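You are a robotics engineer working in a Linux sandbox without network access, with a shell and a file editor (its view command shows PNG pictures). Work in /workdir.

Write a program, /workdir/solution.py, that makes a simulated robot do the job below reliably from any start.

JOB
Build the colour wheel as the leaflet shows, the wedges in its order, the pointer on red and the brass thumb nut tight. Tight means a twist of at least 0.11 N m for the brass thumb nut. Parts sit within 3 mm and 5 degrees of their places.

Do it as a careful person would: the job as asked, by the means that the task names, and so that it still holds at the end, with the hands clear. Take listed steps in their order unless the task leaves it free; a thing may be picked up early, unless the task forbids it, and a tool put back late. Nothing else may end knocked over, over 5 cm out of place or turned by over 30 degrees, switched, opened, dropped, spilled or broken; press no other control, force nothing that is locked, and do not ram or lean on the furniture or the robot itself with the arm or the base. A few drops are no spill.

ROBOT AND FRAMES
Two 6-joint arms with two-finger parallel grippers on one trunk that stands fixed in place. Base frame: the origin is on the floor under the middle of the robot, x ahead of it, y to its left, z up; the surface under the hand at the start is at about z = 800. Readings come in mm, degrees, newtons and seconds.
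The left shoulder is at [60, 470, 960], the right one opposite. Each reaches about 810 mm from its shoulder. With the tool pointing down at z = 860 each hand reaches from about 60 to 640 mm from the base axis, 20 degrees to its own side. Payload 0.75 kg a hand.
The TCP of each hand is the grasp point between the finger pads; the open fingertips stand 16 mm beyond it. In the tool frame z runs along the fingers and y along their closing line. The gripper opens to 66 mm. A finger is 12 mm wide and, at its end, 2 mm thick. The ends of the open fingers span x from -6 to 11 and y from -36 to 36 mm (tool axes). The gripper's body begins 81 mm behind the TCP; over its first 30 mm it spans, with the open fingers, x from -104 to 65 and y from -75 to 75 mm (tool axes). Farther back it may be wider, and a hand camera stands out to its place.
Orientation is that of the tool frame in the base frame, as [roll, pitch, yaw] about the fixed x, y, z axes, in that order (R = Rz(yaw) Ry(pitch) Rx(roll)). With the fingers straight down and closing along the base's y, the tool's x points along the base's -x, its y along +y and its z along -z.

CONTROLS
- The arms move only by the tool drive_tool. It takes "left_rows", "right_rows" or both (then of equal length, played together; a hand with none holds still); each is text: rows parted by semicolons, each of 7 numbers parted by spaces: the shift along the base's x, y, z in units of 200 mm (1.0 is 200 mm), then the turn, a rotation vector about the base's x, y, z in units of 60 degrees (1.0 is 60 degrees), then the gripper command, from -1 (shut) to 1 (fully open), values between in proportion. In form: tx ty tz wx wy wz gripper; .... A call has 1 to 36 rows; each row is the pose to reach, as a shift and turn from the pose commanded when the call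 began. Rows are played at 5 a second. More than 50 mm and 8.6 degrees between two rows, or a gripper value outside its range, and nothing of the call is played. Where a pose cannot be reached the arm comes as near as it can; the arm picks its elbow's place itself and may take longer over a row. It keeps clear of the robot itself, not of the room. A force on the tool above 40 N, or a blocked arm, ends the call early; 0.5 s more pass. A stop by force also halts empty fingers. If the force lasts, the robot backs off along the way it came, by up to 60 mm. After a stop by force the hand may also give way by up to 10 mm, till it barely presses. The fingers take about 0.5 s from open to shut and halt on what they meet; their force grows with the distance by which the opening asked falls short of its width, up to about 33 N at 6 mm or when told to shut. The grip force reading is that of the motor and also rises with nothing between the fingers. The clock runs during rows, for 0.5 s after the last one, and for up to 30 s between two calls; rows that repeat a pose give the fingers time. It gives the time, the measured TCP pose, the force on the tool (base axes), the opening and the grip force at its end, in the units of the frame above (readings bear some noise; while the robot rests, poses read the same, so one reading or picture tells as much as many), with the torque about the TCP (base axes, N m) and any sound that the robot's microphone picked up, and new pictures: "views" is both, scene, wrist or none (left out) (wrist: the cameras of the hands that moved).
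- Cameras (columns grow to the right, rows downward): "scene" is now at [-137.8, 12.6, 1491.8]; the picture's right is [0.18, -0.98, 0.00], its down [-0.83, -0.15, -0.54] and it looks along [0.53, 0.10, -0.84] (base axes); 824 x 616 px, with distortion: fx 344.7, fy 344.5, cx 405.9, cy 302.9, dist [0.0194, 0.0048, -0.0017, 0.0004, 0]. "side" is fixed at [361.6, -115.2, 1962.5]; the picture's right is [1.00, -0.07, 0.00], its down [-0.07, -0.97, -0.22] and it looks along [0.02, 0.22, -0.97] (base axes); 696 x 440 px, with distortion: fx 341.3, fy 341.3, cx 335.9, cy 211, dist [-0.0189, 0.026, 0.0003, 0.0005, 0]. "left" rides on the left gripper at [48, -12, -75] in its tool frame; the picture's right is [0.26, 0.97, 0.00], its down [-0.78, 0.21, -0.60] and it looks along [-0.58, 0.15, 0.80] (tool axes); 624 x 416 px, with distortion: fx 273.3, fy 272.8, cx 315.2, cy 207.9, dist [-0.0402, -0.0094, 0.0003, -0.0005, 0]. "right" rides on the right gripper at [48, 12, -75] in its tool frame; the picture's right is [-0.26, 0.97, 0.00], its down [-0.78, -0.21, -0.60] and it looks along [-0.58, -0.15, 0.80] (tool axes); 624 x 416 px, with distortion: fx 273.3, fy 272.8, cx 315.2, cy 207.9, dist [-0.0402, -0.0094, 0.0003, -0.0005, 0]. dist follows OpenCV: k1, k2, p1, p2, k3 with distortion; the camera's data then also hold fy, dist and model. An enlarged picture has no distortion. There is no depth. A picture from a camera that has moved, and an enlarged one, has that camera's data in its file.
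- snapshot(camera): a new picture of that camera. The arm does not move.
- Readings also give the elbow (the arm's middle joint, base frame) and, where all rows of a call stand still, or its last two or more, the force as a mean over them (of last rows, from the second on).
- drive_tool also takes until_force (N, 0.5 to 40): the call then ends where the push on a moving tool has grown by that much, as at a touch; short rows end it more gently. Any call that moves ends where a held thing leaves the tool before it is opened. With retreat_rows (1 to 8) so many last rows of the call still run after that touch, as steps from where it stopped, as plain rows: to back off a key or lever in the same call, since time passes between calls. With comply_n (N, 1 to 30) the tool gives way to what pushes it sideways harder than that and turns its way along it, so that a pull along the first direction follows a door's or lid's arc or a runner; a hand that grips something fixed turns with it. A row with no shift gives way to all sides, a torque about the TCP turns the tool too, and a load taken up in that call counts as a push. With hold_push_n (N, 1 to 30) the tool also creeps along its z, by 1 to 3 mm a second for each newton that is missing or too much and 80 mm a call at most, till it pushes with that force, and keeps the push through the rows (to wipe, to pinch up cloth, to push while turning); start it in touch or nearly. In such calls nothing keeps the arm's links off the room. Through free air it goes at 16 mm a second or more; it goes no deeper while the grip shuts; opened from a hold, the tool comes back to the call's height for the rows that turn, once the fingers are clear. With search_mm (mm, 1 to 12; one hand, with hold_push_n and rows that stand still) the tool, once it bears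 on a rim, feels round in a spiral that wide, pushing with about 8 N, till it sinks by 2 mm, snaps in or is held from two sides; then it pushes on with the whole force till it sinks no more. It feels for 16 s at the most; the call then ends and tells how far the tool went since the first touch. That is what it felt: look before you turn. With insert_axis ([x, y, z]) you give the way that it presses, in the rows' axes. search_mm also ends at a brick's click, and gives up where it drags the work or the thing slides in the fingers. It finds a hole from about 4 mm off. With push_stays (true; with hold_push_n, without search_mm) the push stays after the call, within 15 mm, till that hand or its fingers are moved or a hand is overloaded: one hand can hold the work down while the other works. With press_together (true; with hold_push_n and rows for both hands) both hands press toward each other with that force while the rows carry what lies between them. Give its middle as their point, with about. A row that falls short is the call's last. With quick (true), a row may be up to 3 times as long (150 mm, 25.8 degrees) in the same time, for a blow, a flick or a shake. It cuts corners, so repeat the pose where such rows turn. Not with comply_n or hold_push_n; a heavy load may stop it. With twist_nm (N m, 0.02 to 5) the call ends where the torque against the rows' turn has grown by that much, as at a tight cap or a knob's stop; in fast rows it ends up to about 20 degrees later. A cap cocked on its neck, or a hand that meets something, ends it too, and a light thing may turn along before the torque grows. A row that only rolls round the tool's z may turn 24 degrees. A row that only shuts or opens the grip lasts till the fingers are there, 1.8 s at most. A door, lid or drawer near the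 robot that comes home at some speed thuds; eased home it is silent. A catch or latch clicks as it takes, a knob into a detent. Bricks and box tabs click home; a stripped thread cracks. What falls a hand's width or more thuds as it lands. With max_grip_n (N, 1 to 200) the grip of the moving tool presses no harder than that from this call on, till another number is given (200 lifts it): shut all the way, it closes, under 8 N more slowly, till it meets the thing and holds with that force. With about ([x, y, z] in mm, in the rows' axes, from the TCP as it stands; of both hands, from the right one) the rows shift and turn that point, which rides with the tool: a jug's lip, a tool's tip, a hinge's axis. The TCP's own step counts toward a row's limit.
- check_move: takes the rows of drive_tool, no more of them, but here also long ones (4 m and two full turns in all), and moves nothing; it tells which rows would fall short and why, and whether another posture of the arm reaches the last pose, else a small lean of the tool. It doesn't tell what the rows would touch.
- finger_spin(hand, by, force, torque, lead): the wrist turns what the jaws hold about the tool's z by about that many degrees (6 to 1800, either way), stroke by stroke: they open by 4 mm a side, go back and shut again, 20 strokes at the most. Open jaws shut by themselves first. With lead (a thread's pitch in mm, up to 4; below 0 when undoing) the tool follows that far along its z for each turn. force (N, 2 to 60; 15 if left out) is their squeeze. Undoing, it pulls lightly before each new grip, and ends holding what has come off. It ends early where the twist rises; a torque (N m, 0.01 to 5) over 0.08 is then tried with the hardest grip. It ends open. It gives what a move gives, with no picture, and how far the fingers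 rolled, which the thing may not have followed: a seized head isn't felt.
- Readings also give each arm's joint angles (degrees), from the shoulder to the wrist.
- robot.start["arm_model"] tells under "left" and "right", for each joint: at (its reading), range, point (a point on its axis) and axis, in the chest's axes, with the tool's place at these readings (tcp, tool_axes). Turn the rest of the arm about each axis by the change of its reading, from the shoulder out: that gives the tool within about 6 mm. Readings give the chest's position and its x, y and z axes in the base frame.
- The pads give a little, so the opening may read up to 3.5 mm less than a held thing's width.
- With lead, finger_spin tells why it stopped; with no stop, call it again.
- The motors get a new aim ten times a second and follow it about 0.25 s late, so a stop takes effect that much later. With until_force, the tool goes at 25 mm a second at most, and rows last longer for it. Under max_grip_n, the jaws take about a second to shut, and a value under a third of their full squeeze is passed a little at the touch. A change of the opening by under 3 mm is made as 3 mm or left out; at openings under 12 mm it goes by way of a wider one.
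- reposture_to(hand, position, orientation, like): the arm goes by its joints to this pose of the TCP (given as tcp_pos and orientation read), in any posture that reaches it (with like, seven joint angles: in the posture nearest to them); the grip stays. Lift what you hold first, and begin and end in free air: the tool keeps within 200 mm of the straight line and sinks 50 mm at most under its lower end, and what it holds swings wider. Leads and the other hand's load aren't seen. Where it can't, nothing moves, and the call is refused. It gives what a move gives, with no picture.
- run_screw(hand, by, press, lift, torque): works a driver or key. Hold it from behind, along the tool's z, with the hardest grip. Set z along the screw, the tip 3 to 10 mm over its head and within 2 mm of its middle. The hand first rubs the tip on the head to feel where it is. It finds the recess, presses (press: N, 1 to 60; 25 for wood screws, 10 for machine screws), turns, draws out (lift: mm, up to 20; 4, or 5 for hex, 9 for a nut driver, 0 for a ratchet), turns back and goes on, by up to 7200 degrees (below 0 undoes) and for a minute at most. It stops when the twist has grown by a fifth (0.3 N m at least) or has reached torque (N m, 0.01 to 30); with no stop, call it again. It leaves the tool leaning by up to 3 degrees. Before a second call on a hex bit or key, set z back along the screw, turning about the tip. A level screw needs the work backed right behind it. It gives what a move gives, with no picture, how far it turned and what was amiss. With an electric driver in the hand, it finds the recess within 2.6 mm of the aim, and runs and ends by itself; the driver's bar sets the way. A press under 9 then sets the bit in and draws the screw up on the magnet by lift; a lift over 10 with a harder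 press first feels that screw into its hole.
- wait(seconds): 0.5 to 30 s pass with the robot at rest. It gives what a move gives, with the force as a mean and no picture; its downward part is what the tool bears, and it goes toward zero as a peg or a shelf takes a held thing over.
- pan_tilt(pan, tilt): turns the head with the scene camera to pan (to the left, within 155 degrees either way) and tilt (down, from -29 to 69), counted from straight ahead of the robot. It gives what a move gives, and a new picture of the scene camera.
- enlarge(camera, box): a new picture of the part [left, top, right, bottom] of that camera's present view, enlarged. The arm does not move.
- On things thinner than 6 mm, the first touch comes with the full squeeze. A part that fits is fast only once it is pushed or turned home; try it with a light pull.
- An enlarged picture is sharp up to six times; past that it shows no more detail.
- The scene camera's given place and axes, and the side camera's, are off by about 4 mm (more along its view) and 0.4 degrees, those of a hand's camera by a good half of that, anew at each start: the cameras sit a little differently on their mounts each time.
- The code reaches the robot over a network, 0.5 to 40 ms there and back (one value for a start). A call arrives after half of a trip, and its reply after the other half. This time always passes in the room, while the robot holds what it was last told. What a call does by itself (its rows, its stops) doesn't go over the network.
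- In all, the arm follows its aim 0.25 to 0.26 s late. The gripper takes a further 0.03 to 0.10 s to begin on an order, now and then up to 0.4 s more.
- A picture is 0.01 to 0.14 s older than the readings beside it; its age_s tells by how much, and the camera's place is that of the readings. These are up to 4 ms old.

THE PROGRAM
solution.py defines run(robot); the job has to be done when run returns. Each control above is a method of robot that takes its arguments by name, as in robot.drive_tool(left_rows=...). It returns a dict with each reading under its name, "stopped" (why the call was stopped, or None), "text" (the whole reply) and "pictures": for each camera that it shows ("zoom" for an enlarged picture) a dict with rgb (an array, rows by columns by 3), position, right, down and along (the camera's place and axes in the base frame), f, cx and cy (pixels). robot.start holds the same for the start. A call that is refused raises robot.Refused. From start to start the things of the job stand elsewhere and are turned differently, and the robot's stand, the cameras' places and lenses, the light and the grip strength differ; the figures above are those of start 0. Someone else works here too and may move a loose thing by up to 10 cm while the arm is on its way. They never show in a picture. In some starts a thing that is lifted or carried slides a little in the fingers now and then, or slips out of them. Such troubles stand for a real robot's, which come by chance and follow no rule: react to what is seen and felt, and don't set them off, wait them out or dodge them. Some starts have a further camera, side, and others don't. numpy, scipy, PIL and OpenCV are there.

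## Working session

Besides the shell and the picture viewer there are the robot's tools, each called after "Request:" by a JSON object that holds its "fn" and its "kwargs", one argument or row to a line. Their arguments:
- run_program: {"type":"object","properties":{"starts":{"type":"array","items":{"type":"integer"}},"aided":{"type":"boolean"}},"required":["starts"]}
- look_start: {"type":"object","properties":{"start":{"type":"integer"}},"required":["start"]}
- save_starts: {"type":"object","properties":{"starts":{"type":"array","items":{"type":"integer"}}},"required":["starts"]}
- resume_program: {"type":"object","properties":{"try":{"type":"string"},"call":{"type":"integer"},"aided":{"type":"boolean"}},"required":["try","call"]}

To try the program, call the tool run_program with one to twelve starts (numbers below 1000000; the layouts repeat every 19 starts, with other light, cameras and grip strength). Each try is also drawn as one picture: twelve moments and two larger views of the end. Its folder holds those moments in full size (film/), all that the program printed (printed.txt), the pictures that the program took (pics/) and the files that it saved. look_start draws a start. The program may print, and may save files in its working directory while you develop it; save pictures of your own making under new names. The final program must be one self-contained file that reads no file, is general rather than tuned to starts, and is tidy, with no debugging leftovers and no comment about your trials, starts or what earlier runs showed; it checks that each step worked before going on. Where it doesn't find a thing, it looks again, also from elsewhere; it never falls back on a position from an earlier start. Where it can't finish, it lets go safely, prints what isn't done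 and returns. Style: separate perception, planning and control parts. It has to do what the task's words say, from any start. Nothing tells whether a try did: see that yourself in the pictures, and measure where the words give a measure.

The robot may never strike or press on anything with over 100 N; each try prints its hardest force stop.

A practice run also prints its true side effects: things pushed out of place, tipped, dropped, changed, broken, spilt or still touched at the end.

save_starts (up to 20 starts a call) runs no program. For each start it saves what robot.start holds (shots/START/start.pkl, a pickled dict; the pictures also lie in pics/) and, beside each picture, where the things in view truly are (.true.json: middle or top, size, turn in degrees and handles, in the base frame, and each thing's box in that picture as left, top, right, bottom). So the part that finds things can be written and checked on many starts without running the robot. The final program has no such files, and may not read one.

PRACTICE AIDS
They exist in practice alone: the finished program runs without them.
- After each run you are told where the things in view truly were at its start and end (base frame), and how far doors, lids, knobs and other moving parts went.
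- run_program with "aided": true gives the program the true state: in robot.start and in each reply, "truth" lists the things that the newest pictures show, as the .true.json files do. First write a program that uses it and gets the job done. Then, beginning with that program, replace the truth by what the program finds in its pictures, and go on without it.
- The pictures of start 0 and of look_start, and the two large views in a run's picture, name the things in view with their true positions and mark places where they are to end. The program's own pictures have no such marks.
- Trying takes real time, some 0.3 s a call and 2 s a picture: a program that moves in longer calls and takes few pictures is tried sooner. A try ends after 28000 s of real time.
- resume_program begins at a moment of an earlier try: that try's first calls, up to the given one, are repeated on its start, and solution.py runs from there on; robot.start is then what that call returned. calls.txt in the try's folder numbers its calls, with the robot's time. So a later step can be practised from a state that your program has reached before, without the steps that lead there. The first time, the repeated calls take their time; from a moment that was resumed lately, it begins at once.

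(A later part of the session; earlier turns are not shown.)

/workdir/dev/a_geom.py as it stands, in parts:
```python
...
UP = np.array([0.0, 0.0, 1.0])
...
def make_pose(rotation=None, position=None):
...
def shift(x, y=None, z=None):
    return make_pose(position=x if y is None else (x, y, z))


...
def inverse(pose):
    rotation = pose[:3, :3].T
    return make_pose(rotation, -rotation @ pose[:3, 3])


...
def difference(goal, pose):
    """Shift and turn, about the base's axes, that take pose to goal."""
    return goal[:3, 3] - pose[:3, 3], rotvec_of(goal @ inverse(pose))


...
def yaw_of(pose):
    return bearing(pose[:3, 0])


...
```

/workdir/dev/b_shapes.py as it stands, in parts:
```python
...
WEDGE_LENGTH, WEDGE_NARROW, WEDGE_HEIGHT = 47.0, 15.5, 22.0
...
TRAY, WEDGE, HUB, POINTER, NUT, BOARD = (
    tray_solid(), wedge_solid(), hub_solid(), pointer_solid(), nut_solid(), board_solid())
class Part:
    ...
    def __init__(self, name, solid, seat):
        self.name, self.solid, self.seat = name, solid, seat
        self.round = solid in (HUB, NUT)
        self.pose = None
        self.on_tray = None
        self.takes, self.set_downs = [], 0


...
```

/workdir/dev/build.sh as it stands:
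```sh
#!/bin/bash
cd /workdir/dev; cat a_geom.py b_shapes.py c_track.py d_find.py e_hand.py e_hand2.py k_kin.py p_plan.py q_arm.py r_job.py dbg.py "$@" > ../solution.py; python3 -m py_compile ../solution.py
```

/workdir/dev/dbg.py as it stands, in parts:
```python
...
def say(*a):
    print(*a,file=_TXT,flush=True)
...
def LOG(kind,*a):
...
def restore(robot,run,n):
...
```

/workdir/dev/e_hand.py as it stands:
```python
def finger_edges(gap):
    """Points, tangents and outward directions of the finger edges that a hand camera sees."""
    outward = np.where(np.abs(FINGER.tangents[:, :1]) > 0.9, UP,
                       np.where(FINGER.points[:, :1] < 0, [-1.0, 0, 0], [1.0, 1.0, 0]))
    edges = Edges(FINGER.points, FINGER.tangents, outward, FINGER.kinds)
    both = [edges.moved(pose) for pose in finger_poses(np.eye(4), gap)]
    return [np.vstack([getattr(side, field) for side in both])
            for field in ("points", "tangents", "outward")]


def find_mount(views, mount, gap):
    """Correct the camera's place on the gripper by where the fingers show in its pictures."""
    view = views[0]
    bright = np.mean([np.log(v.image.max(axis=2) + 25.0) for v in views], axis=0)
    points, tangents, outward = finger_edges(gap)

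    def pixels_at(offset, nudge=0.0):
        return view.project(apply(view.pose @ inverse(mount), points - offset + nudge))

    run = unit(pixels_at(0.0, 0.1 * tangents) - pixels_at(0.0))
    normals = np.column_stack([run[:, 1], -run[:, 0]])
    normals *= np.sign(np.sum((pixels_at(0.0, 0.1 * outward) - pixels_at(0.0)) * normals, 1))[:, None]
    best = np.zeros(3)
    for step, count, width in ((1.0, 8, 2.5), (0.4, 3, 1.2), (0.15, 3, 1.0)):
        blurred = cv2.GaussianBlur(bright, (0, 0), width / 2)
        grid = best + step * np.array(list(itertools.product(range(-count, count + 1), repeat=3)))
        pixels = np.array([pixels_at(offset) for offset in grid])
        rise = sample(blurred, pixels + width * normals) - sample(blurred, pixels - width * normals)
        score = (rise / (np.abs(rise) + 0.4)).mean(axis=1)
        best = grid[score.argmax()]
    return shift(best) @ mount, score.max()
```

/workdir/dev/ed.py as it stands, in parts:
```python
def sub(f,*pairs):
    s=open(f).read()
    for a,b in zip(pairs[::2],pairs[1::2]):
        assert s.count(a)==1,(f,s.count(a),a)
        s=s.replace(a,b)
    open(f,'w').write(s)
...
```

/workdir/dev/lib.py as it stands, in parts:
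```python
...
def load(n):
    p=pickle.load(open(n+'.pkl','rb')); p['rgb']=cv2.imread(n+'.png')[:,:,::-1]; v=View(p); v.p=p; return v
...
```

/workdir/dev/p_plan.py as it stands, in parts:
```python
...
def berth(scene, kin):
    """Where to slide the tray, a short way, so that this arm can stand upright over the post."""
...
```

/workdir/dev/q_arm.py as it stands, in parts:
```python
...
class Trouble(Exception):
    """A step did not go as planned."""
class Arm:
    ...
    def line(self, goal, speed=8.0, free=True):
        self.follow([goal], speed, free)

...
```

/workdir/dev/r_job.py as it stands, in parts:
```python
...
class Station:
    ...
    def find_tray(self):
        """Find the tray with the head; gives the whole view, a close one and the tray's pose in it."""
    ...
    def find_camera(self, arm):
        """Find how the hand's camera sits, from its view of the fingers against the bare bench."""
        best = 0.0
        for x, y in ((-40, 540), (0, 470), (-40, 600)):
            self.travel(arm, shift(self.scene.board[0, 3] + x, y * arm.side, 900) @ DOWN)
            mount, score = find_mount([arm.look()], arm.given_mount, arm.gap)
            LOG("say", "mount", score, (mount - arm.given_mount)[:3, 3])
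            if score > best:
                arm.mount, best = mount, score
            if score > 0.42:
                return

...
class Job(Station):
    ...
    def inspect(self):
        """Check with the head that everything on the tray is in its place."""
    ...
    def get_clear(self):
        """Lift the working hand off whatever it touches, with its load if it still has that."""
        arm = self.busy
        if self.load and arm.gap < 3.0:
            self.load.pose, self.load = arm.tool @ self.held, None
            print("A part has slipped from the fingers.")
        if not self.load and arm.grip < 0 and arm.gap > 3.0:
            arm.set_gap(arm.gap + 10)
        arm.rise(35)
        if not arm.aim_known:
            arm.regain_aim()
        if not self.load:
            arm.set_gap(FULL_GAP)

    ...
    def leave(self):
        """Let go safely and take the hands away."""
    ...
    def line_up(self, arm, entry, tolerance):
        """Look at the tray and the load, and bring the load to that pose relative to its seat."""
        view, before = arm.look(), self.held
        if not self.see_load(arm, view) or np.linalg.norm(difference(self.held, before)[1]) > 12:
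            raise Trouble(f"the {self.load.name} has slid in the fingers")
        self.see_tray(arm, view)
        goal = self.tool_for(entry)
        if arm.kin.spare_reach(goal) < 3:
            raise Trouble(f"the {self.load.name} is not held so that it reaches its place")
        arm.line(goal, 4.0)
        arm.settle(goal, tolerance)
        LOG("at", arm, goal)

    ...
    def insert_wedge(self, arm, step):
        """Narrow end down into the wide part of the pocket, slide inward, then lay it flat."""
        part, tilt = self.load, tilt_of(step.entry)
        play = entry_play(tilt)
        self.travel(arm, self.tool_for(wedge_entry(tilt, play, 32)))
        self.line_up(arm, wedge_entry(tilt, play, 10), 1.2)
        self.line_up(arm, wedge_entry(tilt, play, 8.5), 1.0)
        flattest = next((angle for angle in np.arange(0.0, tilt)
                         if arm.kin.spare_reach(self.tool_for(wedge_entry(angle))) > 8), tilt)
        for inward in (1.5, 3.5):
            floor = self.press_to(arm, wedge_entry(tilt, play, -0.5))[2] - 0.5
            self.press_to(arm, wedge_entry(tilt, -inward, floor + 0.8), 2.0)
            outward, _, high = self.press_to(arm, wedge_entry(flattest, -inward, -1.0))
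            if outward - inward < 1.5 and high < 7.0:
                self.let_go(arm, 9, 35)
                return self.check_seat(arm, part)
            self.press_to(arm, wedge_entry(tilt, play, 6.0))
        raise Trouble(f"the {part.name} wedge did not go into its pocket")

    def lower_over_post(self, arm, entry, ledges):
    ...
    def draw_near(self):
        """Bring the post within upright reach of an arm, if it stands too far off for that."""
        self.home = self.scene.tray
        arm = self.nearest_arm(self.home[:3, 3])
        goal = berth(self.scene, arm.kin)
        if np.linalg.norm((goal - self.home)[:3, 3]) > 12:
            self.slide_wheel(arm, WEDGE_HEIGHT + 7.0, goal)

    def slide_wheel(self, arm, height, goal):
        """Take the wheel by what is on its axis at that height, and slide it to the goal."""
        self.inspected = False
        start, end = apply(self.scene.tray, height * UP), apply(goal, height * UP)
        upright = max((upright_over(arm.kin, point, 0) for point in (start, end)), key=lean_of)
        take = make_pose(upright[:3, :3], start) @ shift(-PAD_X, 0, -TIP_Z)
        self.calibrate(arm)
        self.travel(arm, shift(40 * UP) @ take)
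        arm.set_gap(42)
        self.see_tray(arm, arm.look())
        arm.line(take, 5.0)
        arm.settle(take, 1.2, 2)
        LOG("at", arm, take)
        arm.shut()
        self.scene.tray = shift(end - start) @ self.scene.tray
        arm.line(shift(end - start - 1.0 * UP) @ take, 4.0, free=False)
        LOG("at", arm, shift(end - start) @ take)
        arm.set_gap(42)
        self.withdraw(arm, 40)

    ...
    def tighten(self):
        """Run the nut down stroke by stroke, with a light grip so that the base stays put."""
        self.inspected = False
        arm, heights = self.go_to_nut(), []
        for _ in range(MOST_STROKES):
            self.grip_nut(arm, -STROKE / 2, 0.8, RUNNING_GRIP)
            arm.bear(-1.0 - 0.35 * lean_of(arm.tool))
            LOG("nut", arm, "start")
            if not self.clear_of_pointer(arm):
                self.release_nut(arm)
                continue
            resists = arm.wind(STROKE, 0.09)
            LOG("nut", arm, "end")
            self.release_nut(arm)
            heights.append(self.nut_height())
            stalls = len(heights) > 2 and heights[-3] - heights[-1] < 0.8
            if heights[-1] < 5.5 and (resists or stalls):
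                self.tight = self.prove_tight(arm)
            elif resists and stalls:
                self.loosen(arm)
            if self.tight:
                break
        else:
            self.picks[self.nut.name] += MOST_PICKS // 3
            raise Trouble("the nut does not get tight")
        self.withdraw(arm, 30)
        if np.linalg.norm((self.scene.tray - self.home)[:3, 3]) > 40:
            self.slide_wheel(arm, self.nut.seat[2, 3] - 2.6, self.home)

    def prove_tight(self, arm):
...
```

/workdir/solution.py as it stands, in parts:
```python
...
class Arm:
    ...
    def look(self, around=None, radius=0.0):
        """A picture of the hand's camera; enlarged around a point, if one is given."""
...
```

```bash
cd /workdir/dev; mkdir -p old/v25; cp a_geom.py b_shapes.py c_track.py d_find.py e_hand.py e_hand2.py k_kin.py p_plan.py q_arm.py r_job.py dbg.py old/v25/; cat ed.py a_geom.py; python3 - <<'E'
from ed import sub
sub('r_job.py','''        goal = berth(self.scene, arm.kin)
        if np.linalg.norm((goal - self.home)[:3, 3]) > 12:
            self.slide_wheel(arm, WEDGE_HEIGHT + 7.0, goal)
''','''        goal = berth(self.scene, arm.kin)
        for _ in range(3):
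            move, rotvec = difference(goal, self.scene.tray)
            if np.linalg.norm(move) < 12 and abs(rotvec[2]) < 7:
                return
            self.slide_wheel(arm, WEDGE_HEIGHT + 7.0, goal)
            self.find_tray()
''','''        """Take the wheel by what is on its axis at that height, and slide it to the goal."""
''','''        """Take the wheel by what is on its axis at that height, and slide and turn it to the goal."""
''','''        self.scene.tray = shift(end - start) @ self.scene.tray
        arm.line(shift(end - start - 1.0 * UP) @ take, 4.0, free=False)
        LOG("at", arm, shift(end - start) @ take)
''','''        carry, self.scene.tray = goal @ inverse(self.scene.tray), goal
        arm.line(shift(-1.0 * UP) @ carry @ take, 4.0, free=False)
        LOG("at", arm, carry @ take)
''','''            self.slide_wheel(arm, self.nut.seat[2, 3] - 2.6, self.home)
''','''            unturned = make_pose(self.scene.tray[:3, :3], self.home[:3, 3])
            self.slide_wheel(arm, self.nut.seat[2, 3] - 2.6, unturned)
''','''            if outward - inward < 1.5 and high < 7.0:
''','''            if outward - inward < 1.5 + part.jams and high < 7.0:
''','''        raise Trouble(f"the {part.name} wedge did not go into its pocket")
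''','''        part.jams += 1
        raise Trouble(f"the {part.name} wedge did not go into its pocket")
''')
sub('b_shapes.py','self.takes, self.set_downs = [], 0','self.takes, self.set_downs, self.jams = [], 0, 0')
E
cat > x12.py <<'E'
def run(robot):
    import glob
    job=restore(robot,RUN,N)
    job.draw_near(); job.inspect(); say('END',yaw_of(job.scene.tray)); job.leave()
RUN,N='029_start118',302
E
./build.sh x12.py
```

```text
def sub(f,*pairs):
    s=open(f).read()
    for a,b in zip(pairs[::2],pairs[1::2]):
        assert s.count(a)==1,(f,s.count(a),a)
        s=s.replace(a,b)
    open(f,'w').write(s)
def between(f,a,b,new):
    s=open(f).read(); i=s.index(a); j=s.index(b,i) if b else len(s); open(f,'w').write(s[:i]+new+s[j:])
"""Build the colour wheel: eight wedges, the hub, the pointer and the thumb nut.

Lengths are in mm and angles in degrees. A pose is a 4 x 4 matrix, in the robot's
base frame unless its name says otherwise.
"""
import copy
import itertools

import cv2
import numpy as np
from scipy.spatial import ConvexHull
from scipy.spatial.transform import Rotation


# =============================================================================
# Geometry
# =============================================================================

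UP = np.array([0.0, 0.0, 1.0])


def unit(v):
    v = np.asarray(v, float)
    return v / np.maximum(np.linalg.norm(v, axis=-1, keepdims=True), 1e-12)


def wrap(angle):
    return (angle + 180.0) % 360.0 - 180.0


def heading(angle):
    return np.array([np.cos(np.radians(angle)), np.sin(np.radians(angle)), 0.0])


def bearing(v):
    return np.degrees(np.arctan2(v[1], v[0]))


def make_pose(rotation=None, position=None):
    pose = np.eye(4)
    if rotation is not None:
        pose[:3, :3] = rotation
    if position is not None:
        pose[:3, 3] = position
    return pose


def shift(x, y=None, z=None):
    return make_pose(position=x if y is None else (x, y, z))


def turn(rotvec):
    return make_pose(cv2.Rodrigues(np.radians(np.asarray(rotvec, float)))[0])


def turn_z(angle):
    return turn(UP * angle)


def turn_about(point, rotvec):
    return shift(point) @ turn(rotvec) @ shift(-np.asarray(point))


def inverse(pose):
    rotation = pose[:3, :3].T
    return make_pose(rotation, -rotation @ pose[:3, 3])


def apply(pose, points):
    return np.asarray(points, float) @ pose[:3, :3].T + pose[:3, 3]


def rotvec_of(pose):
    return Rotation.from_matrix(pose[:3, :3]).as_rotvec(degrees=True)


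def difference(goal, pose):
    """Shift and turn, about the base's axes, that take pose to goal."""
    return goal[:3, 3] - pose[:3, 3], rotvec_of(goal @ inverse(pose))


def angle_between(a, b):
    return np.degrees(np.arccos(np.clip(unit(a) @ unit(b), -1.0, 1.0)))


def swing(a, b):
    """Rotation vector of the least turn that takes direction a to direction b."""
    return unit(np.cross(a, b)) * angle_between(a, b)


def tilt_of(pose):
    return angle_between(pose[:3, 2], UP)


def yaw_of(pose):
    return bearing(pose[:3, 0])


def levelled(pose):
    return turn_about(pose[:3, 3], swing(pose[:3, 2], UP)) @ pose


def blend(a, b, share):
    move, rotvec = difference(b, a)
    return make_pose(turn(share * rotvec)[:3, :3] @ a[:3, :3], a[:3, 3] + share * move)


def circle(radius, count=48, start=0.0):
    angles = np.radians(start + np.arange(count) * 360.0 / count)
    return radius * np.column_stack([np.cos(angles), np.sin(angles)])


def octagon(apothem):
    return circle(apothem / np.cos(np.pi / 8), 8, -22.5)
```

Request:
{"fn": "resume_program", "kwargs": {
  "try": "029_start118",
  "call": 302
}}

```text
start 118: the program ran to its end; ended at 672 s after 30 calls; force stops 0; side effects: none; picture: runs/030_start118/film.png
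truly, at the start (base frame, mm): colour wheel base middle [516.0, -30.0, 843.0], turned -90.0 degrees; red wedge middle [540.0, -448.0, 816.0], turned 34.0 degrees; orange wedge middle [437.0, 134.0, 820.0], turned -78.0 degrees; yellow wedge middle [639.0, 118.0, 821.0], turned 87.0 degrees; green wedge middle [471.0, -180.0, 820.0], turned 170.0 degrees; teal wedge middle [539.0, 129.0, 820.0], turned 0.0 degrees; blue wedge middle [421.0, -358.0, 820.0], turned 37.0 degrees; purple wedge middle [471.0, 230.0, 820.0], turned -10.0 degrees; pink wedge middle [566.0, -178.0, 820.0], turned 170.0 degrees; grey hub middle [625.0, 358.0, 823.0], turned 41.0 degrees; white pointer middle [629.0, -339.0, 814.0], turned 164.0 degrees; brass thumb nut middle [641.0, 266.0, 812.0], turned -64.0 degrees; colour wheel work board middle [516.0, -30.0, 804.0], turned -90.0 degrees
truly, at the end (base frame, mm): colour wheel base middle [490.0, -59.0, 843.0], turned -97.0 degrees; red wedge middle [557.0, -68.0, 835.0], turned -7.0 degrees; orange wedge middle [532.0, -112.0, 835.0], turned -52.0 degrees; yellow wedge middle [482.0, -126.0, 835.0], turned -97.0 degrees; green wedge middle [438.0, -100.0, 835.0], turned -142.0 degrees; teal wedge middle [424.0, -51.0, 835.0], turned 173.0 degrees; blue wedge middle [449.0, -6.0, 835.0], turned 128.0 degrees; purple wedge middle [499.0, 7.0, 835.0], turned 83.0 degrees; pink wedge middle [544.0, -19.0, 835.0], turned 38.0 degrees; grey hub middle [625.0, 358.0, 823.0], turned 41.0 degrees; white pointer middle [630.0, -339.0, 814.0], turned 165.0 degrees; brass thumb nut middle [641.0, 266.0, 812.0], turned -64.0 degrees
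```

```bash
cd /workdir/runs; cut -c1-170 030_start118/log.txt | grep -v SEAT; cat 030_start118/calls.txt | tail -32 | cut -c1-150
```

```text
1 tray r 0.78 419 [-4.6  1.   1. ] [-0.4 -0.5 -0.4] t 617.7
2 tray r 0.78 269 [-0.8  1.2 -0.6] [1.4 0.5 0.9] t 622.3
   at [ 0.8 -0.   1.4] [-0.2 -0.1 -0.2] F [17.2, 17.6, -1.3]
   at [3.4 0.6 1.6] [ 0.6 -0.1 -0.9] F [18.9, 16.2, 0.6]
3 wheel 0.72 441 [493.3 -61.5 823.6] yaw -15.8
4 tray r 0.83 440 [-1.5  0.4  0.7] [ 0.6 -0.1  0.5] t 646.2
5 tray r 0.81 267 [-1.3  1.6  0.1] [ 0.2  0.2 -0. ] t 650.8
   at [ 0.8 -0.1  0.1] [ 0.  -0.1  0.3] F [0.1, -0.4, 2.4]
   at [-0.1 -0.8 -0.5] [-0.  -0.1 -0. ] F [16.7, 18.3, -0.1]
6 wheel 0.70 466 [491.9 -62.7 824.1] yaw -7.3
7 wheel 0.71 475 [491.8 -62.7 824.1] yaw -7.3
END -7.324075266179608
301 612.3 s pan_tilt
302 612.4 s enlarge
303 617.7 s drive_tool
304 617.7 s snapshot
305 621.2 s drive_tool
306 622.3 s drive_tool
307 622.3 s snapshot
308 625.0 s drive_tool
309 626.1 s drive_tool
310 629.2 s drive_tool
311 630.3 s drive_tool
312 632.6 s drive_tool
313 633.8 s drive_tool
314 639.3 s drive_tool
315 640.3 s pan_tilt
316 640.4 s enlarge
317 646.2 s drive_tool
318 646.2 s snapshot
319 649.6 s drive_tool
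320 650.8 s drive_tool
321 650.8 s snapshot
322 653.8 s drive_tool
323 654.9 s drive_tool
324 659.5 s drive_tool
325 660.6 s drive_tool
326 662.9 s drive_tool
327 664.0 s drive_tool
328 669.7 s drive_tool
329 670.7 s pan_tilt
330 670.8 s enlarge
331 672.5 s pan_tilt
332 672.5 s enlarge
```

```bash
cd /workdir/dev; grep -l Traceback ../runs/02*/log.txt; cat c_track.py k_kin.py
```

```text
# =============================================================================
# Perception: pictures, colours, and fitting solids to them
# =============================================================================

HUES = {"red": (-8, 10), "orange": (16, 33), "yellow": (44, 64), "green": (85, 125),
        "teal": (155, 190), "blue": (212, 232), "purple": (255, 305), "pink": (-40, -13),
        "nut": (34, 50)}


def ramp(value, zero, one):
    return np.clip((value - zero) / (one - zero), 0.0, 1.0)


def likeness(image, name):
    """From 0 to 1, how well each pixel's colour suits the named part."""
    hue, saturation, value = cv2.split(cv2.cvtColor(image / 255.0, cv2.COLOR_RGB2HSV))
    if name == "hub":
        return ramp(saturation, 0.38, 0.22) * ramp(value, 0.10, 0.25)
    if name == "pointer":
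        return ramp(saturation, 0.40, 0.22) * ramp(value, 0.15, 0.60)
    low, high = HUES[name]
    off = np.abs(wrap(hue - (low + high) / 2)) - (high - low) / 2
    suits = ramp(off, 7.0, 0.0) * ramp(value, 0.04, 0.10)
    if name == "orange":
        excess = image[..., 0] - image[..., 1]
        return suits * np.maximum(ramp(excess, 42, 66), ramp(excess / (image[..., 0] + 8), .33, .45))
    if name == "nut":
        glare = ramp(value, 0.74, 0.86) * np.maximum(ramp(off, 22.0, 15.0), ramp(saturation, 0.15, 0.08))
        return np.maximum(suits * ramp(saturation, 0.50, 0.72), 0.6 * glare)
    pale, full = {"yellow": (0.28, 0.50), "purple": (0.09, 0.20)}.get(name, (0.12, 0.26))
    return suits * ramp(saturation, pale, full)


class View:
    """A picture with its camera."""

    def __init__(self, picture):
        self.image = cv2.GaussianBlur(picture["rgb"].astype(np.float32), (0, 0), 0.7)
        self.height, self.width = self.image.shape[:2]
        red, green, blue = cv2.split(np.log(self.image + 25.0))
        self.tones = cv2.merge([(red + green + blue) / 3, 1.8 * (red - green), 1.3 * (blue - green)])
        axes = np.column_stack([picture["right"], picture["down"], picture["along"]])
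        self.pose = make_pose(Rotation.from_matrix(axes).as_matrix(), picture["position"])
        self.focal = np.array([picture["f"], picture.get("fy", picture["f"])], float)
        self.centre = np.array([picture["cx"], picture["cy"]], float)
        self.dist = np.array(picture.get("dist", np.zeros(5)), float)
        self.covers = []
        self._likeness, self._steps = {}, {}

    @property
    def eye(self):
        return self.pose[:3, 3]

    def seen_from(self, frame):
        """The same picture, with all places counted in another frame."""
        view, back = copy.copy(self), inverse(frame)
        view.pose = back @ self.pose
        view.covers = [(solid, back @ pose) for solid, pose in self.covers]
        return view

    def box(self, points):
        """A box in the picture, of the picture's own shape, that holds these points."""
        size = np.array([self.width, self.height])
        pixels = np.clip(self.project(points), 0, size)
        half = size * np.clip((np.ptp(pixels, axis=0) / size).max(), 1 / 6, 1.0) / 2
        middle = np.clip((pixels.min(axis=0) + pixels.max(axis=0)) / 2, half, size - half)
        return [int(round(v)) for v in (*(middle - half), *(middle + half))]

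    def project(self, points):
        points = (np.atleast_2d(points) - self.eye) @ self.pose[:3, :3]
        xy = points[:, :2] / np.maximum(points[:, 2:], 1.0)
        if self.dist.any():
            k1, k2, p1, p2, k3 = self.dist
            x, y = xy.T
            r2 = np.minimum(x * x + y * y, 2.8)
            xy = (xy * (1 + r2 * (k1 + r2 * (k2 + r2 * k3)))[:, None]
                  + np.column_stack([2 * p1 * x * y + p2 * (r2 + 2 * x * x),
                                     2 * p2 * x * y + p1 * (r2 + 2 * y * y)]))
        return xy * self.focal + self.centre

    def rays(self, pixels):
        matrix = np.diag([*self.focal, 1.0])
        matrix[:2, 2] = self.centre
        xy = cv2.undistortPoints(np.array(pixels, float).reshape(-1, 1, 2), matrix, self.dist)[:, 0]
        return unit(raised(xy, 1.0) @ self.pose[:3, :3].T)

    def on_level(self, pixels, z):
        """The points at height z that these pixels show."""
        rays = self.rays(pixels)
        return self.eye + rays * ((z - self.eye[2]) / np.minimum(rays[:, 2], -1e-3))[:, None]

    def scale(self, point):
        """Pixels to the millimetre at a point."""
        return self.focal[0] / max((point - self.eye) @ self.pose[:3, 2], 20.0)

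    def inside(self, pixels, margin=3):
        return np.all((pixels >= margin) & (pixels < [self.width - margin, self.height - margin]),
                      axis=-1)

    def hidden(self, points, covers):
        hidden = np.zeros(len(points), bool)
        for solid, pose in self.covers + list(covers):
            local = inverse(pose)
            hidden |= solid.hides(apply(local, self.eye), apply(local, points),
                                  1.3 if solid is WEDGE else 0.9)
        return hidden

    def likeness(self, name):
        if name not in self._likeness:
            self._likeness[name] = likeness(self.image, name).astype(np.float32)
        return self._likeness[name]

    def steps(self, slack):
        """For each of eight directions, how clearly an edge runs across it near each pixel."""
        if slack not in self._steps:
            tones = cv2.GaussianBlur(self.tones, (0, 0), 0.8)
            dx, dy = (cv2.Sobel(tones, cv2.CV_32F, *order) / 8 for order in ((1, 0), (0, 1)))
            xx, xy, yy = ((a * b).sum(axis=2) for a, b in ((dx, dx), (dx, dy), (dy, dy)))
            kernel = cv2.getStructuringElement(cv2.MORPH_ELLIPSE, (2 * slack + 1,) * 2)
            self._steps[slack] = []
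            for c, s in circle(1.0, 16)[:8]:
                along = np.maximum(c * c * xx + 2 * c * s * xy + s * s * yy, 0)
                step = np.sqrt(along) - 1.5 * np.sqrt(np.maximum(xx + yy - along, 0))
                step = np.maximum(step, 0).astype(np.float32)
                step = cv2.dilate(step / (step + 0.04), kernel)
                self._steps[slack].append(cv2.GaussianBlur(step, (0, 0), 0.5 * slack + 0.3))
        return self._steps[slack]


def sample(image, pixels):
    pixels = pixels.astype(np.float32)
    return cv2.remap(image, pixels[..., 0], pixels[..., 1], cv2.INTER_LINEAR,
                     borderMode=cv2.BORDER_REPLICATE)


class Model:
    """Solids that are fixed to each other, each with its colour's name and its pose."""

    def __init__(self, members, covers=()):
        self.members, self.covers = members, list(covers)

    def visible(self, view, pose):
        """For each member: its name, its visible edges, their pixels and outward normals."""
        placed = [(solid, pose @ local) for _, solid, local in self.members]
        for i, (name, solid, _) in enumerate(self.members):
            edges = solid.edges(apply(inverse(placed[i][1]), view.eye)).moved(placed[i][1])
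            others = [other for j, other in enumerate(placed) if j != i]
            edges = edges.only(view.inside(view.project(edges.points))
                               & ~view.hidden(edges.points, self.covers + others))
            if len(edges.points):
                pixels = view.project(edges.points)
                run = unit(view.project(edges.points + 0.1 * edges.tangents) - pixels)
                normals = np.column_stack([run[:, 1], -run[:, 0]])
                out = view.project(edges.points + 0.1 * edges.outward) - pixels
                normals *= np.where(np.sum(out * normals, axis=1) < 0, -1, 1)[:, None]
                yield name, edges, pixels, normals


def model_of(part, covers=()):
    return Model([(part.name, part.solid, np.eye(4))], covers)


def slide_search(view, model, poses, window, slack):
    """Shift each pose in the picture to where edges and colour agree; best first."""
    steps, results = view.steps(slack), []
    size = 2 * window + 1
    for pose in poses:
        total, count = np.zeros((size, size), np.float32), 0
        for name, edges, pixels, normals in model.visible(view, pose):
            bins = np.round(np.arctan2(normals[:, 1], normals[:, 0]) / (np.pi / 8)).astype(int) % 8
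            stride = max(1, len(pixels) // 80)
            for i in range(0, len(pixels), stride):
                patch = window_of(steps[bins[i]], pixels[i], size)
                if name and edges.kinds[i] == OUTLINE:
                    colour, depth = view.likeness(name), (slack + 2.5) * normals[i]
                    inner = window_of(colour, pixels[i] - depth, size)
                    outer = window_of(colour, pixels[i] + depth, size)
                    patch = 0.6 * patch + 0.5 * inner - 0.3 * outer
                total += stride * patch
                count += stride
        if count >= 12:
            row, column = np.unravel_index(total.argmax(), total.shape)
            middle = np.clip(view.project(pose[:3, 3])[0], 0, [view.width, view.height])
            before, after = view.rays([middle, middle + [column - window, row - window]])
            moved = pose.copy()
            moved[:3, 3] += (after - before) * np.linalg.norm(pose[:3, 3] - view.eye)
            results.append((total.max() / (count + 10), moved))
    return sorted(results, key=lambda result: -result[0])


def window_of(image, pixel, size):
    return cv2.getRectSubPix(image, (size, size), (round(pixel[0]), round(pixel[1])))


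def nearest_edges(view, name, kinds, pixels, normals, reach):
    """Along each normal, the offset of the most likely edge, and its strength."""
    offsets = np.arange(-np.ceil(reach) - 2.5, np.ceil(reach) + 2.6, 0.5)
    line = pixels[:, None] + offsets[None, :, None] * normals[:, None]
    tones = sample(view.tones, line)
    change = tones[:, 7:-3] - tones[:, 3:-7]
    change[..., 0] *= np.where(kinds == OUTLINE, 0.7, 1.5)[:, None]
    strength = np.linalg.norm(change, axis=2)
    darkening = (kinds == RIM) | ((kinds == HOLE) & (name != "nut"))
    if darkening.any():
        bright = sample(view.image, line).sum(axis=2)
        drop = (bright[:, 3:-7] - bright[:, 7:-3]) / (bright.max(axis=1, keepdims=True) + 60)
        strength[darkening] = 1.5 * np.maximum(drop[darkening], 0)
    merit = strength / (strength + 0.25)
    if name:
        colour = sample(view.likeness(name), line)
        inner, outer = colour[:, :-10], colour[:, 10:]
        merit *= np.where((kinds == OUTLINE)[:, None], (0.35 + 0.65 * inner) * (1 - 0.6 * outer),
                          np.where((kinds == CREASE)[:, None],
                                   0.35 + 0.65 * np.minimum(inner, outer), 1.0))
    offsets = offsets[5:-5]
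    peak = np.zeros(strength.shape, bool)
    peak[:, 1:-1] = (strength[:, 1:-1] >= strength[:, :-2]) & (strength[:, 1:-1] > strength[:, 2:])
    merit *= peak * np.exp(-0.5 * (offsets / reach) ** 2)
    best, rows = np.clip(merit.argmax(axis=1), 1, len(offsets) - 2), np.arange(len(pixels))
    before, at, after = (strength[rows, best + step] for step in (-1, 0, 1))
    fine = 0.25 * (before - after) / np.minimum(before - 2 * at + after, -1e-6)
    return offsets[best] + np.clip(fine, -0.3, 0.3), at * peak[rows, best]


class Fit:
    """A fitted pose, with the share of its edges, and of its bore's, that the picture bears out."""

    def __init__(self, pose, support=0.0, count=0, bore=0.0):
        self.pose, self.support, self.count, self.bore = pose, support, count, bore


def refine(view, model, pose, reach, prior, sigma):
    """Pull the model's edges onto the picture's, held by a prior pose of that spread."""
    fit = Fit(pose)
    for reach in [max(reach * share, 2.0) for share in (1, 0.8, 0.6, 0.45, 0.3, 0.2)] + [2.0]:
        found = [(edges.points, edges.kinds == HOLE, pixels, normals,
                  *nearest_edges(view, name, edges.kinds, pixels, normals, reach))
                 for name, edges, pixels, normals in model.visible(view, pose)]
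        if not found:
            return Fit(pose)
        points, bore, pixels, normals, offsets, strength = map(np.concatenate, zip(*found))
        slope = np.column_stack([np.sum((view.project(points + 0.1 * axis) - pixels) * normals, 1)
                                 for axis in np.eye(3)]) / 0.1
        jacobian = np.hstack([slope, np.radians(np.cross(points - pose[:3, 3], slope))])
        trust = ramp(strength, 0.04, 0.16)
        pull, firmness = np.concatenate(difference(prior, pose)), 1.0 / np.square(sigma)
        step, tolerance = np.zeros(6), max(0.6, reach / 4)
        for _ in range(5):
            misfit = (offsets - jacobian @ step) / tolerance
            weights = trust / (1 + misfit ** 2) ** 2 / (2 * tolerance) ** 2
            normal = jacobian.T @ (weights[:, None] * jacobian) + np.diag(firmness)
            step = np.linalg.solve(normal, jacobian.T @ (weights * offsets) + firmness * pull)
        pose = shift(step[:3]) @ turn_about(pose[:3, 3], step[3:]) @ pose
        agree = trust * ramp(np.abs(offsets - jacobian @ step), 1.6, 0.6)
        fit = Fit(pose, agree.mean(), int(agree.sum()), agree[bore].sum() / (bore.sum() + 2))
    return fit


def colour_share(view, part, pose):
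    """How much of the part's outline has the part's colour just inside it, and not outside."""
    for name, edges, pixels, normals in model_of(part).visible(view, pose):
        outline = edges.kinds == OUTLINE
        if outline.any():
            depths = np.array([-2.0, -1.0, 1.5]) * max(view.scale(pose[:3, 3]), 2.0)
            line = pixels[outline, None] + depths[None, :, None] * normals[outline, None]
            deep, shallow, outer = sample(view.likeness(name), line).T
            return float(np.mean(np.maximum(deep, shallow) - 0.5 * outer))
    return 0.0


# =============================================================================
# Planning: what an arm can reach
# =============================================================================

DOWN = make_pose(np.diag([-1.0, 1.0, -1.0]))


def lean_of(tools):
    """How far the fingers are from pointing straight down."""
    return np.degrees(np.arccos(np.clip(-tools[..., 2, 2], -1.0, 1.0)))


class Kinematics:
    """One arm: waist, shoulder, elbow, forearm roll, wrist pitch and wrist roll.

    Angles are counted so that zero is the arm stretched straight up. The motors' readings
    miss the tool's true pose by an error that turns with the waist.
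    """

    def __init__(self, model, chest):
        real = [i for i, axis in enumerate(model["axis"]) if np.any(axis)]
        points = np.array(model["point"], float)[real] + chest
        upper = points[2] - points[1]
        self.shoulder = points[1]
        self.upper = np.linalg.norm(upper)
        self.fore = np.linalg.norm(points[4] - points[2])
        self.hand = np.linalg.norm(np.add(model["tcp"], chest) - points[4])
        mirror = np.sign(model["axis"][0][2])
        ahead = heading(mirror * model["at"][0])
        crank = np.degrees(np.arctan2(upper @ ahead, upper[2])) - model["at"][1]
        limits = (np.array(model["range"], float)[real].T * [mirror, 1, 1, mirror, 1, mirror]
                  + [0, crank, -crank, 0, 0, 0])
        self.low, self.high = limits.min(axis=0), limits.max(axis=0)
        self.low[4] = 12.0
        self.turn_error, self.shift_error = self.confirmed = np.eye(3), np.zeros(3)

    def forward(self, angles):
        pose = shift(self.shoulder)
        lengths = (0, self.upper, self.fore, 0, self.hand, 0)
        for angle, axis, length in zip(angles, (2, 1, 1, 2, 1, 2), lengths):
            pose = pose @ turn(np.eye(3)[axis] * angle) @ shift(0, 0, length)
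        return pose

    def wrist(self, poses):
        return poses[..., :3, 3] - self.hand * poses[..., :3, 2] - self.shoulder

    def solve(self, poses):
        """Joint angles for poses as the motors read them, elbow up."""
        x, y, z = np.moveaxis(self.wrist(poses), -1, 0)
        cosine = np.clip((x * x + y * y + z * z - self.upper ** 2 - self.fore ** 2)
                         / (2 * self.upper * self.fore), -1, 1)
        waist, elbow = np.arctan2(y, x), np.arccos(cosine)
        shoulder = (np.arctan2(np.hypot(x, y), z)
                    - np.arctan2(self.fore * np.sin(elbow), self.upper + self.fore * cosine))
        pitch = shoulder + elbow
        side = np.stack([-np.sin(waist), np.cos(waist), 0 * waist], axis=-1)
        along = np.stack([np.cos(waist) * np.sin(pitch), np.sin(waist) * np.sin(pitch),
                          np.cos(pitch)], axis=-1)
        r = np.stack([np.cross(side, along), side, along], axis=-2) @ poses[..., :3, :3]
        return np.degrees(np.stack(
            [waist, shoulder, elbow, np.arctan2(r[..., 1, 2], r[..., 0, 2]),
             np.arccos(np.clip(r[..., 2, 2], -1, 1)), np.arctan2(r[..., 2, 1], -r[..., 2, 0])], -1))

    def waist_axes(self, poses):
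        ahead = unit((poses[..., :3, 3] - self.shoulder) * [1, 1, 0])
        return np.stack([ahead, np.cross(UP, ahead), UP + 0 * ahead], axis=-1)

    def offset(self, poses, axes, turn_error, shift_error):
        moved = np.array(poses)
        moved[..., :3, :3] = axes @ turn_error @ np.swapaxes(axes, -1, -2) @ poses[..., :3, :3]
        moved[..., :3, 3] += axes @ shift_error
        return moved

    def as_read(self, poses):
        return self.offset(poses, self.waist_axes(poses), self.turn_error.T, -self.shift_error)

    def posture(self, poses):
        """Joint angles that truly put the tool at these poses."""
        return self.solve(self.as_read(poses))

    def truly(self, read):
        pose = read
        for _ in range(3):
            pose = self.offset(read, self.waist_axes(pose), self.turn_error, self.shift_error)
        return pose

    def calibrate(self, read, pose):
        """Take it that the tool is at this pose when the motors read so."""
        axes = self.waist_axes(pose)
        self.turn_error = axes.T @ pose[:3, :3] @ read[:3, :3].T @ axes
        self.shift_error = axes.T @ (pose[:3, 3] - read[:3, 3])

    def is_plausible(self):
        """Whether the error is still of the size that the arm itself can have."""
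        turn_error, shift_error = self.confirmed
        return (np.linalg.norm(self.shift_error - shift_error) < 24
                and np.linalg.norm(rotvec_of(self.turn_error @ turn_error.T)) < 10)

    def confirm(self):
        self.confirmed = self.turn_error, self.shift_error

    def revert(self):
        self.turn_error, self.shift_error = self.confirmed

    def spare_reach(self, poses):
        return self.upper + self.fore - np.linalg.norm(self.wrist(self.as_read(poses)), axis=-1)

    def strain(self, poses):
        """A cost for working at these poses: infinite where the arm cannot."""
        spare, lean = self.spare_reach(poses), lean_of(poses)
        angles = self.posture(poses)
        room = np.minimum(angles - self.low, self.high - angles).min(axis=-1)
        cost = (lean / 30) ** 2 + 1.5 * ramp(spare, 35, 10) ** 2 + ramp(room, 25, 6) ** 2
        return np.where((spare > 10) & (room > 6) & (lean < 52), cost, np.inf)

    def within_reach(self, pose, spare=12.0):
        """The pose, leant back toward the shoulder as far as the arm needs."""
        axis = self.waist_axes(pose)[:, 1]
        for lean in np.arange(0.0, 60.0, 0.5):
            leant = turn_about(pose[:3, 3], -lean * axis) @ pose
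            if self.spare_reach(leant) >= spare:
                break
        return leant
```

```bash
cd /workdir/dev; python3 - <<'E'
from ed import sub
sub('b_shapes.py','''        self.takes, self.set_downs, self.jams = [], 0, 0
''','''        self.takes, self.set_downs, self.jams = [], 0, 0

    def __str__(self):
        return f"{self.name} wedge" if self.solid is WEDGE else self.name
''')
s=open('r_job.py').read()
s=s.replace('{part.name} wedge','{part}').replace('{part.name}','{part}').replace('{self.load.name}','{self.load}')
open('r_job.py','w').write(s)
sub('r_job.py','find_mount([arm.look()], arm','find_mount(arm.look(), arm',
'''            self.load.pose, self.load = arm.tool @ self.held, None
            print("A part has slipped from the fingers.")
''','''            print(f"The {self.load} has slipped from the fingers.")
            self.load.pose, self.load = arm.tool @ self.held, None
''')
sub('e_hand.py','''def find_mount(views, mount, gap):
    """Correct the camera's place on the gripper by where the fingers show in its pictures."""
    view = views[0]
    bright = np.mean([np.log(v.image.max(axis=2) + 25.0) for v in views], axis=0)
''','''def find_mount(view, mount, gap):
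    """Correct the camera's place on the gripper by where the fingers show in its picture."""
    bright = np.log(view.image.max(axis=2) + 25.0)
''','def finger_edges(gap):','''# =============================================================================
# Perception: following the fingers, the tray and the parts
# =============================================================================

def finger_edges(gap):''')
E
cat > final.py <<'E'
import re,py_compile
files='a_geom b_shapes c_track d_find e_hand e_hand2 k_kin p_plan q_arm r_job z_run'.split()
parts=[''.join(l for l in open(f+'.py') if 'LOG(' not in l).strip('\n') for f in files]
open('../solution.py','w').write('\n\n\n'.join(parts)+'\n')
py_compile.compile('../solution.py',doraise=True)
E
python3 final.py; wc ../solution.py; awk 'length>110{print FILENAME": "FNR": "length}' ../solution.py; python3 -m pyflakes ../solution.py; python3 -m pycodestyle --max-line-length=120 ../solution.py | head; python3 - <<'E'
import ast,re,collections
src=open('/workdir/solution.py').read(); t=ast.parse(src)
names=set()
for n in ast.walk(t):
    if isinstance(n,(ast.FunctionDef,ast.ClassDef)): names.add(n.name)
    if isinstance(n,ast.Name) and isinstance(n.ctx,ast.Store): names.add(n.id)
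    if isinstance(n,ast.Attribute) and isinstance(n.ctx,ast.Store): names.add(n.attr)
    if isinstance(n,ast.arg): names.add(n.arg)
w=collections.Counter(re.findall(r'\w+',src))
print([n for n in names if w[n]<2])
for f in ast.walk(t):
    if isinstance(f,ast.FunctionDef):
        st={n.id for n in ast.walk(f) if isinstance(n,ast.Name) and isinstance(n.ctx,ast.Store)}|{a.arg for a in f.args.args}
        ld={n.id for n in ast.walk(f) if isinstance(n,ast.Name) and isinstance(n.ctx,ast.Load)}
        u=st-ld-{'_'}
        if u: print(f.name,u)
E
```

```text
  2352  12688 108729 ../solution.py
../solution.py: 1393: 111
../solution.py: 1396: 112
../solution.py: 1405: 113
../solution.py: 1998: 116
../solution.py: 2067: 113
../solution.py: 2076: 114
../solution.py: 2153: 111
../solution.py: 2296: 116
['__str__']
offset {'self'}
withdraw {'self'}
release_nut {'self'}
python3.13: No module named pyflakes
python3.13: No module named pycodestyle
```

Request:
{"fn": "look_start", "kwargs": {
  "start": 17
}}

```text
clock: 0.0
left_tcp_pos: [391.7, 210.9, 1025.0]
left_orientation: [179.5, -0.5, -180.0]
left_ft_force: [0.0, 0.4, 0.3]
left_torque: [0.02, 0.01, 0.02]
left_finger_gap: 65.9
left_grip_force: 0.2
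left_joint angles: [38.0, 12.6, 0.0, 80.2, -0.1, 87.9, 38.0]
left_elbow: [157.2, 394.1, 1240.2]
right_tcp_pos: [327.8, -133.8, 1025.3]
right_orientation: [-179.6, -0.4, -179.8]
right_ft_force: [-0.3, 0.0, 0.1]
right_torque: [-0.02, -0.04, -0.02]
right_finger_gap: 65.9
right_grip_force: 0.0
right_joint angles: [51.4, 14.3, 0.0, 77.7, 0.1, 88.5, 51.2]
right_elbow: [142.2, -366.8, 1235.9]
chest position: [-0.0, -0.2, 959.8]
chest axes: [[1.0, 0.0, 0.0], [0.0, 1.0, 0.0], [0.0, 0.0, 1.0]]
head pan, tilt: [-5.3, 67.6]
pictures: runs/031_start17/pics/000_scene.png, runs/031_start17/pics/000_right.png, runs/031_start17/pics/000_left.png, runs/031_start17/pics/000_side.png
```

View /workdir/runs/031_start17/pics/000_scene.png

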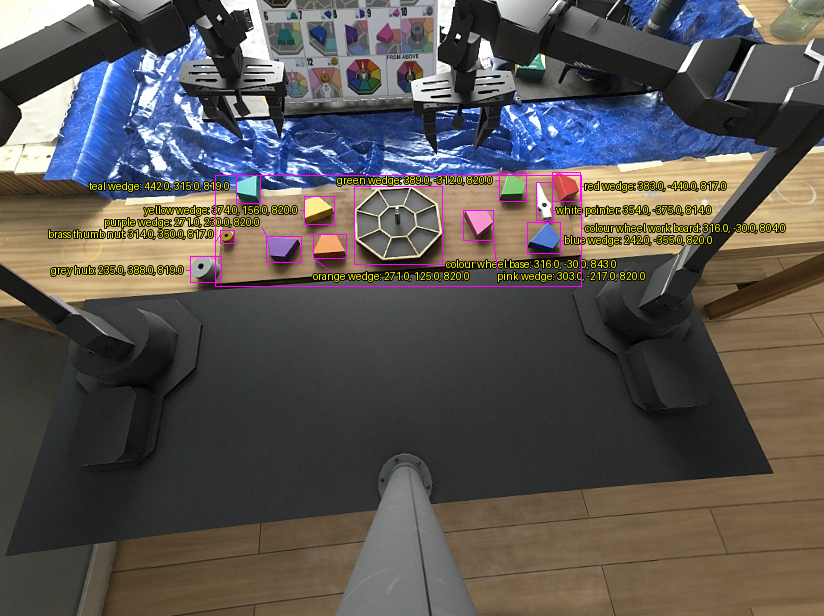

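```bash
cd /workdir; ls runs/028_start74/pics | head -12; ls runs/028_start74/film | head -20; for n in 1393 1396 1405 1998 2067 2076 2153 2296; do sed -n ${n}p solution.py; done
```

```text
000_left.json
000_left.png
000_right.json
000_right.png
000_scene.json
000_scene.png
000_side.json
000_side.png
007_scene.json
007_scene.png
008_zoom.json
008_zoom.png
00_0s.png
01_36s.png
02_72s.png
03_96s.png
04_148s.png
05_207s.png
06_293s.png
07_412s.png
08_532s.png
09_627s.png
10_737s.png
11_801s.png
        places = [apply(self.scene.board, [x, y, 0]) for x in range(-40, 61, 20) for y in range(-360, 361, 20)]
            room = min(np.linalg.norm(pose[:2, 3] - place[:2]) - solid.radius for solid, pose in self.obstacles)
            tool = pose @ shift(44, 0, 0) @ turn_z(yaw) @ DOWN @ turn([0, lean, 0]) @ shift(-PAD_X, 0, 3 - TIP_Z)
        tool = arm.kin.within_reach(shift(*spot[:2], BOARD_Z + TIP_Z + 14) @ turn_z(yaw_of(arm.tool @ DOWN)) @ DOWN)
        arm.rise(max(25, self.scene.tray[2, 3] + POST_TOP + 8 - part.solid.lowest(part.pose)) if on_post else 25)
        step = Planner(self.scene, self.arms, part).from_hand(arm, Grasp(part.solid, inverse(self.held), arm.gap))
            offsets = [np.zeros(3)] + [radius * heading(a) for radius in (1.3, 2.4) for a in range(0, 360, 60)]
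        return lowest_finger(arm.tool, arm.gap) > self.pointer.solid.highest(self.scene.pose_of(self.pointer)) + 4.5
```

```bash
cd /workdir; python3 - <<'E'
import cv2,glob
im=cv2.imread('runs/028_start74/pics/007_scene.png'); print(im.shape)
cv2.imwrite('v/m.png',cv2.resize(im[90:250,290:510],None,fx=5,fy=5,interpolation=cv2.INTER_CUBIC))
E
```

```text
(616, 824, 3)
```

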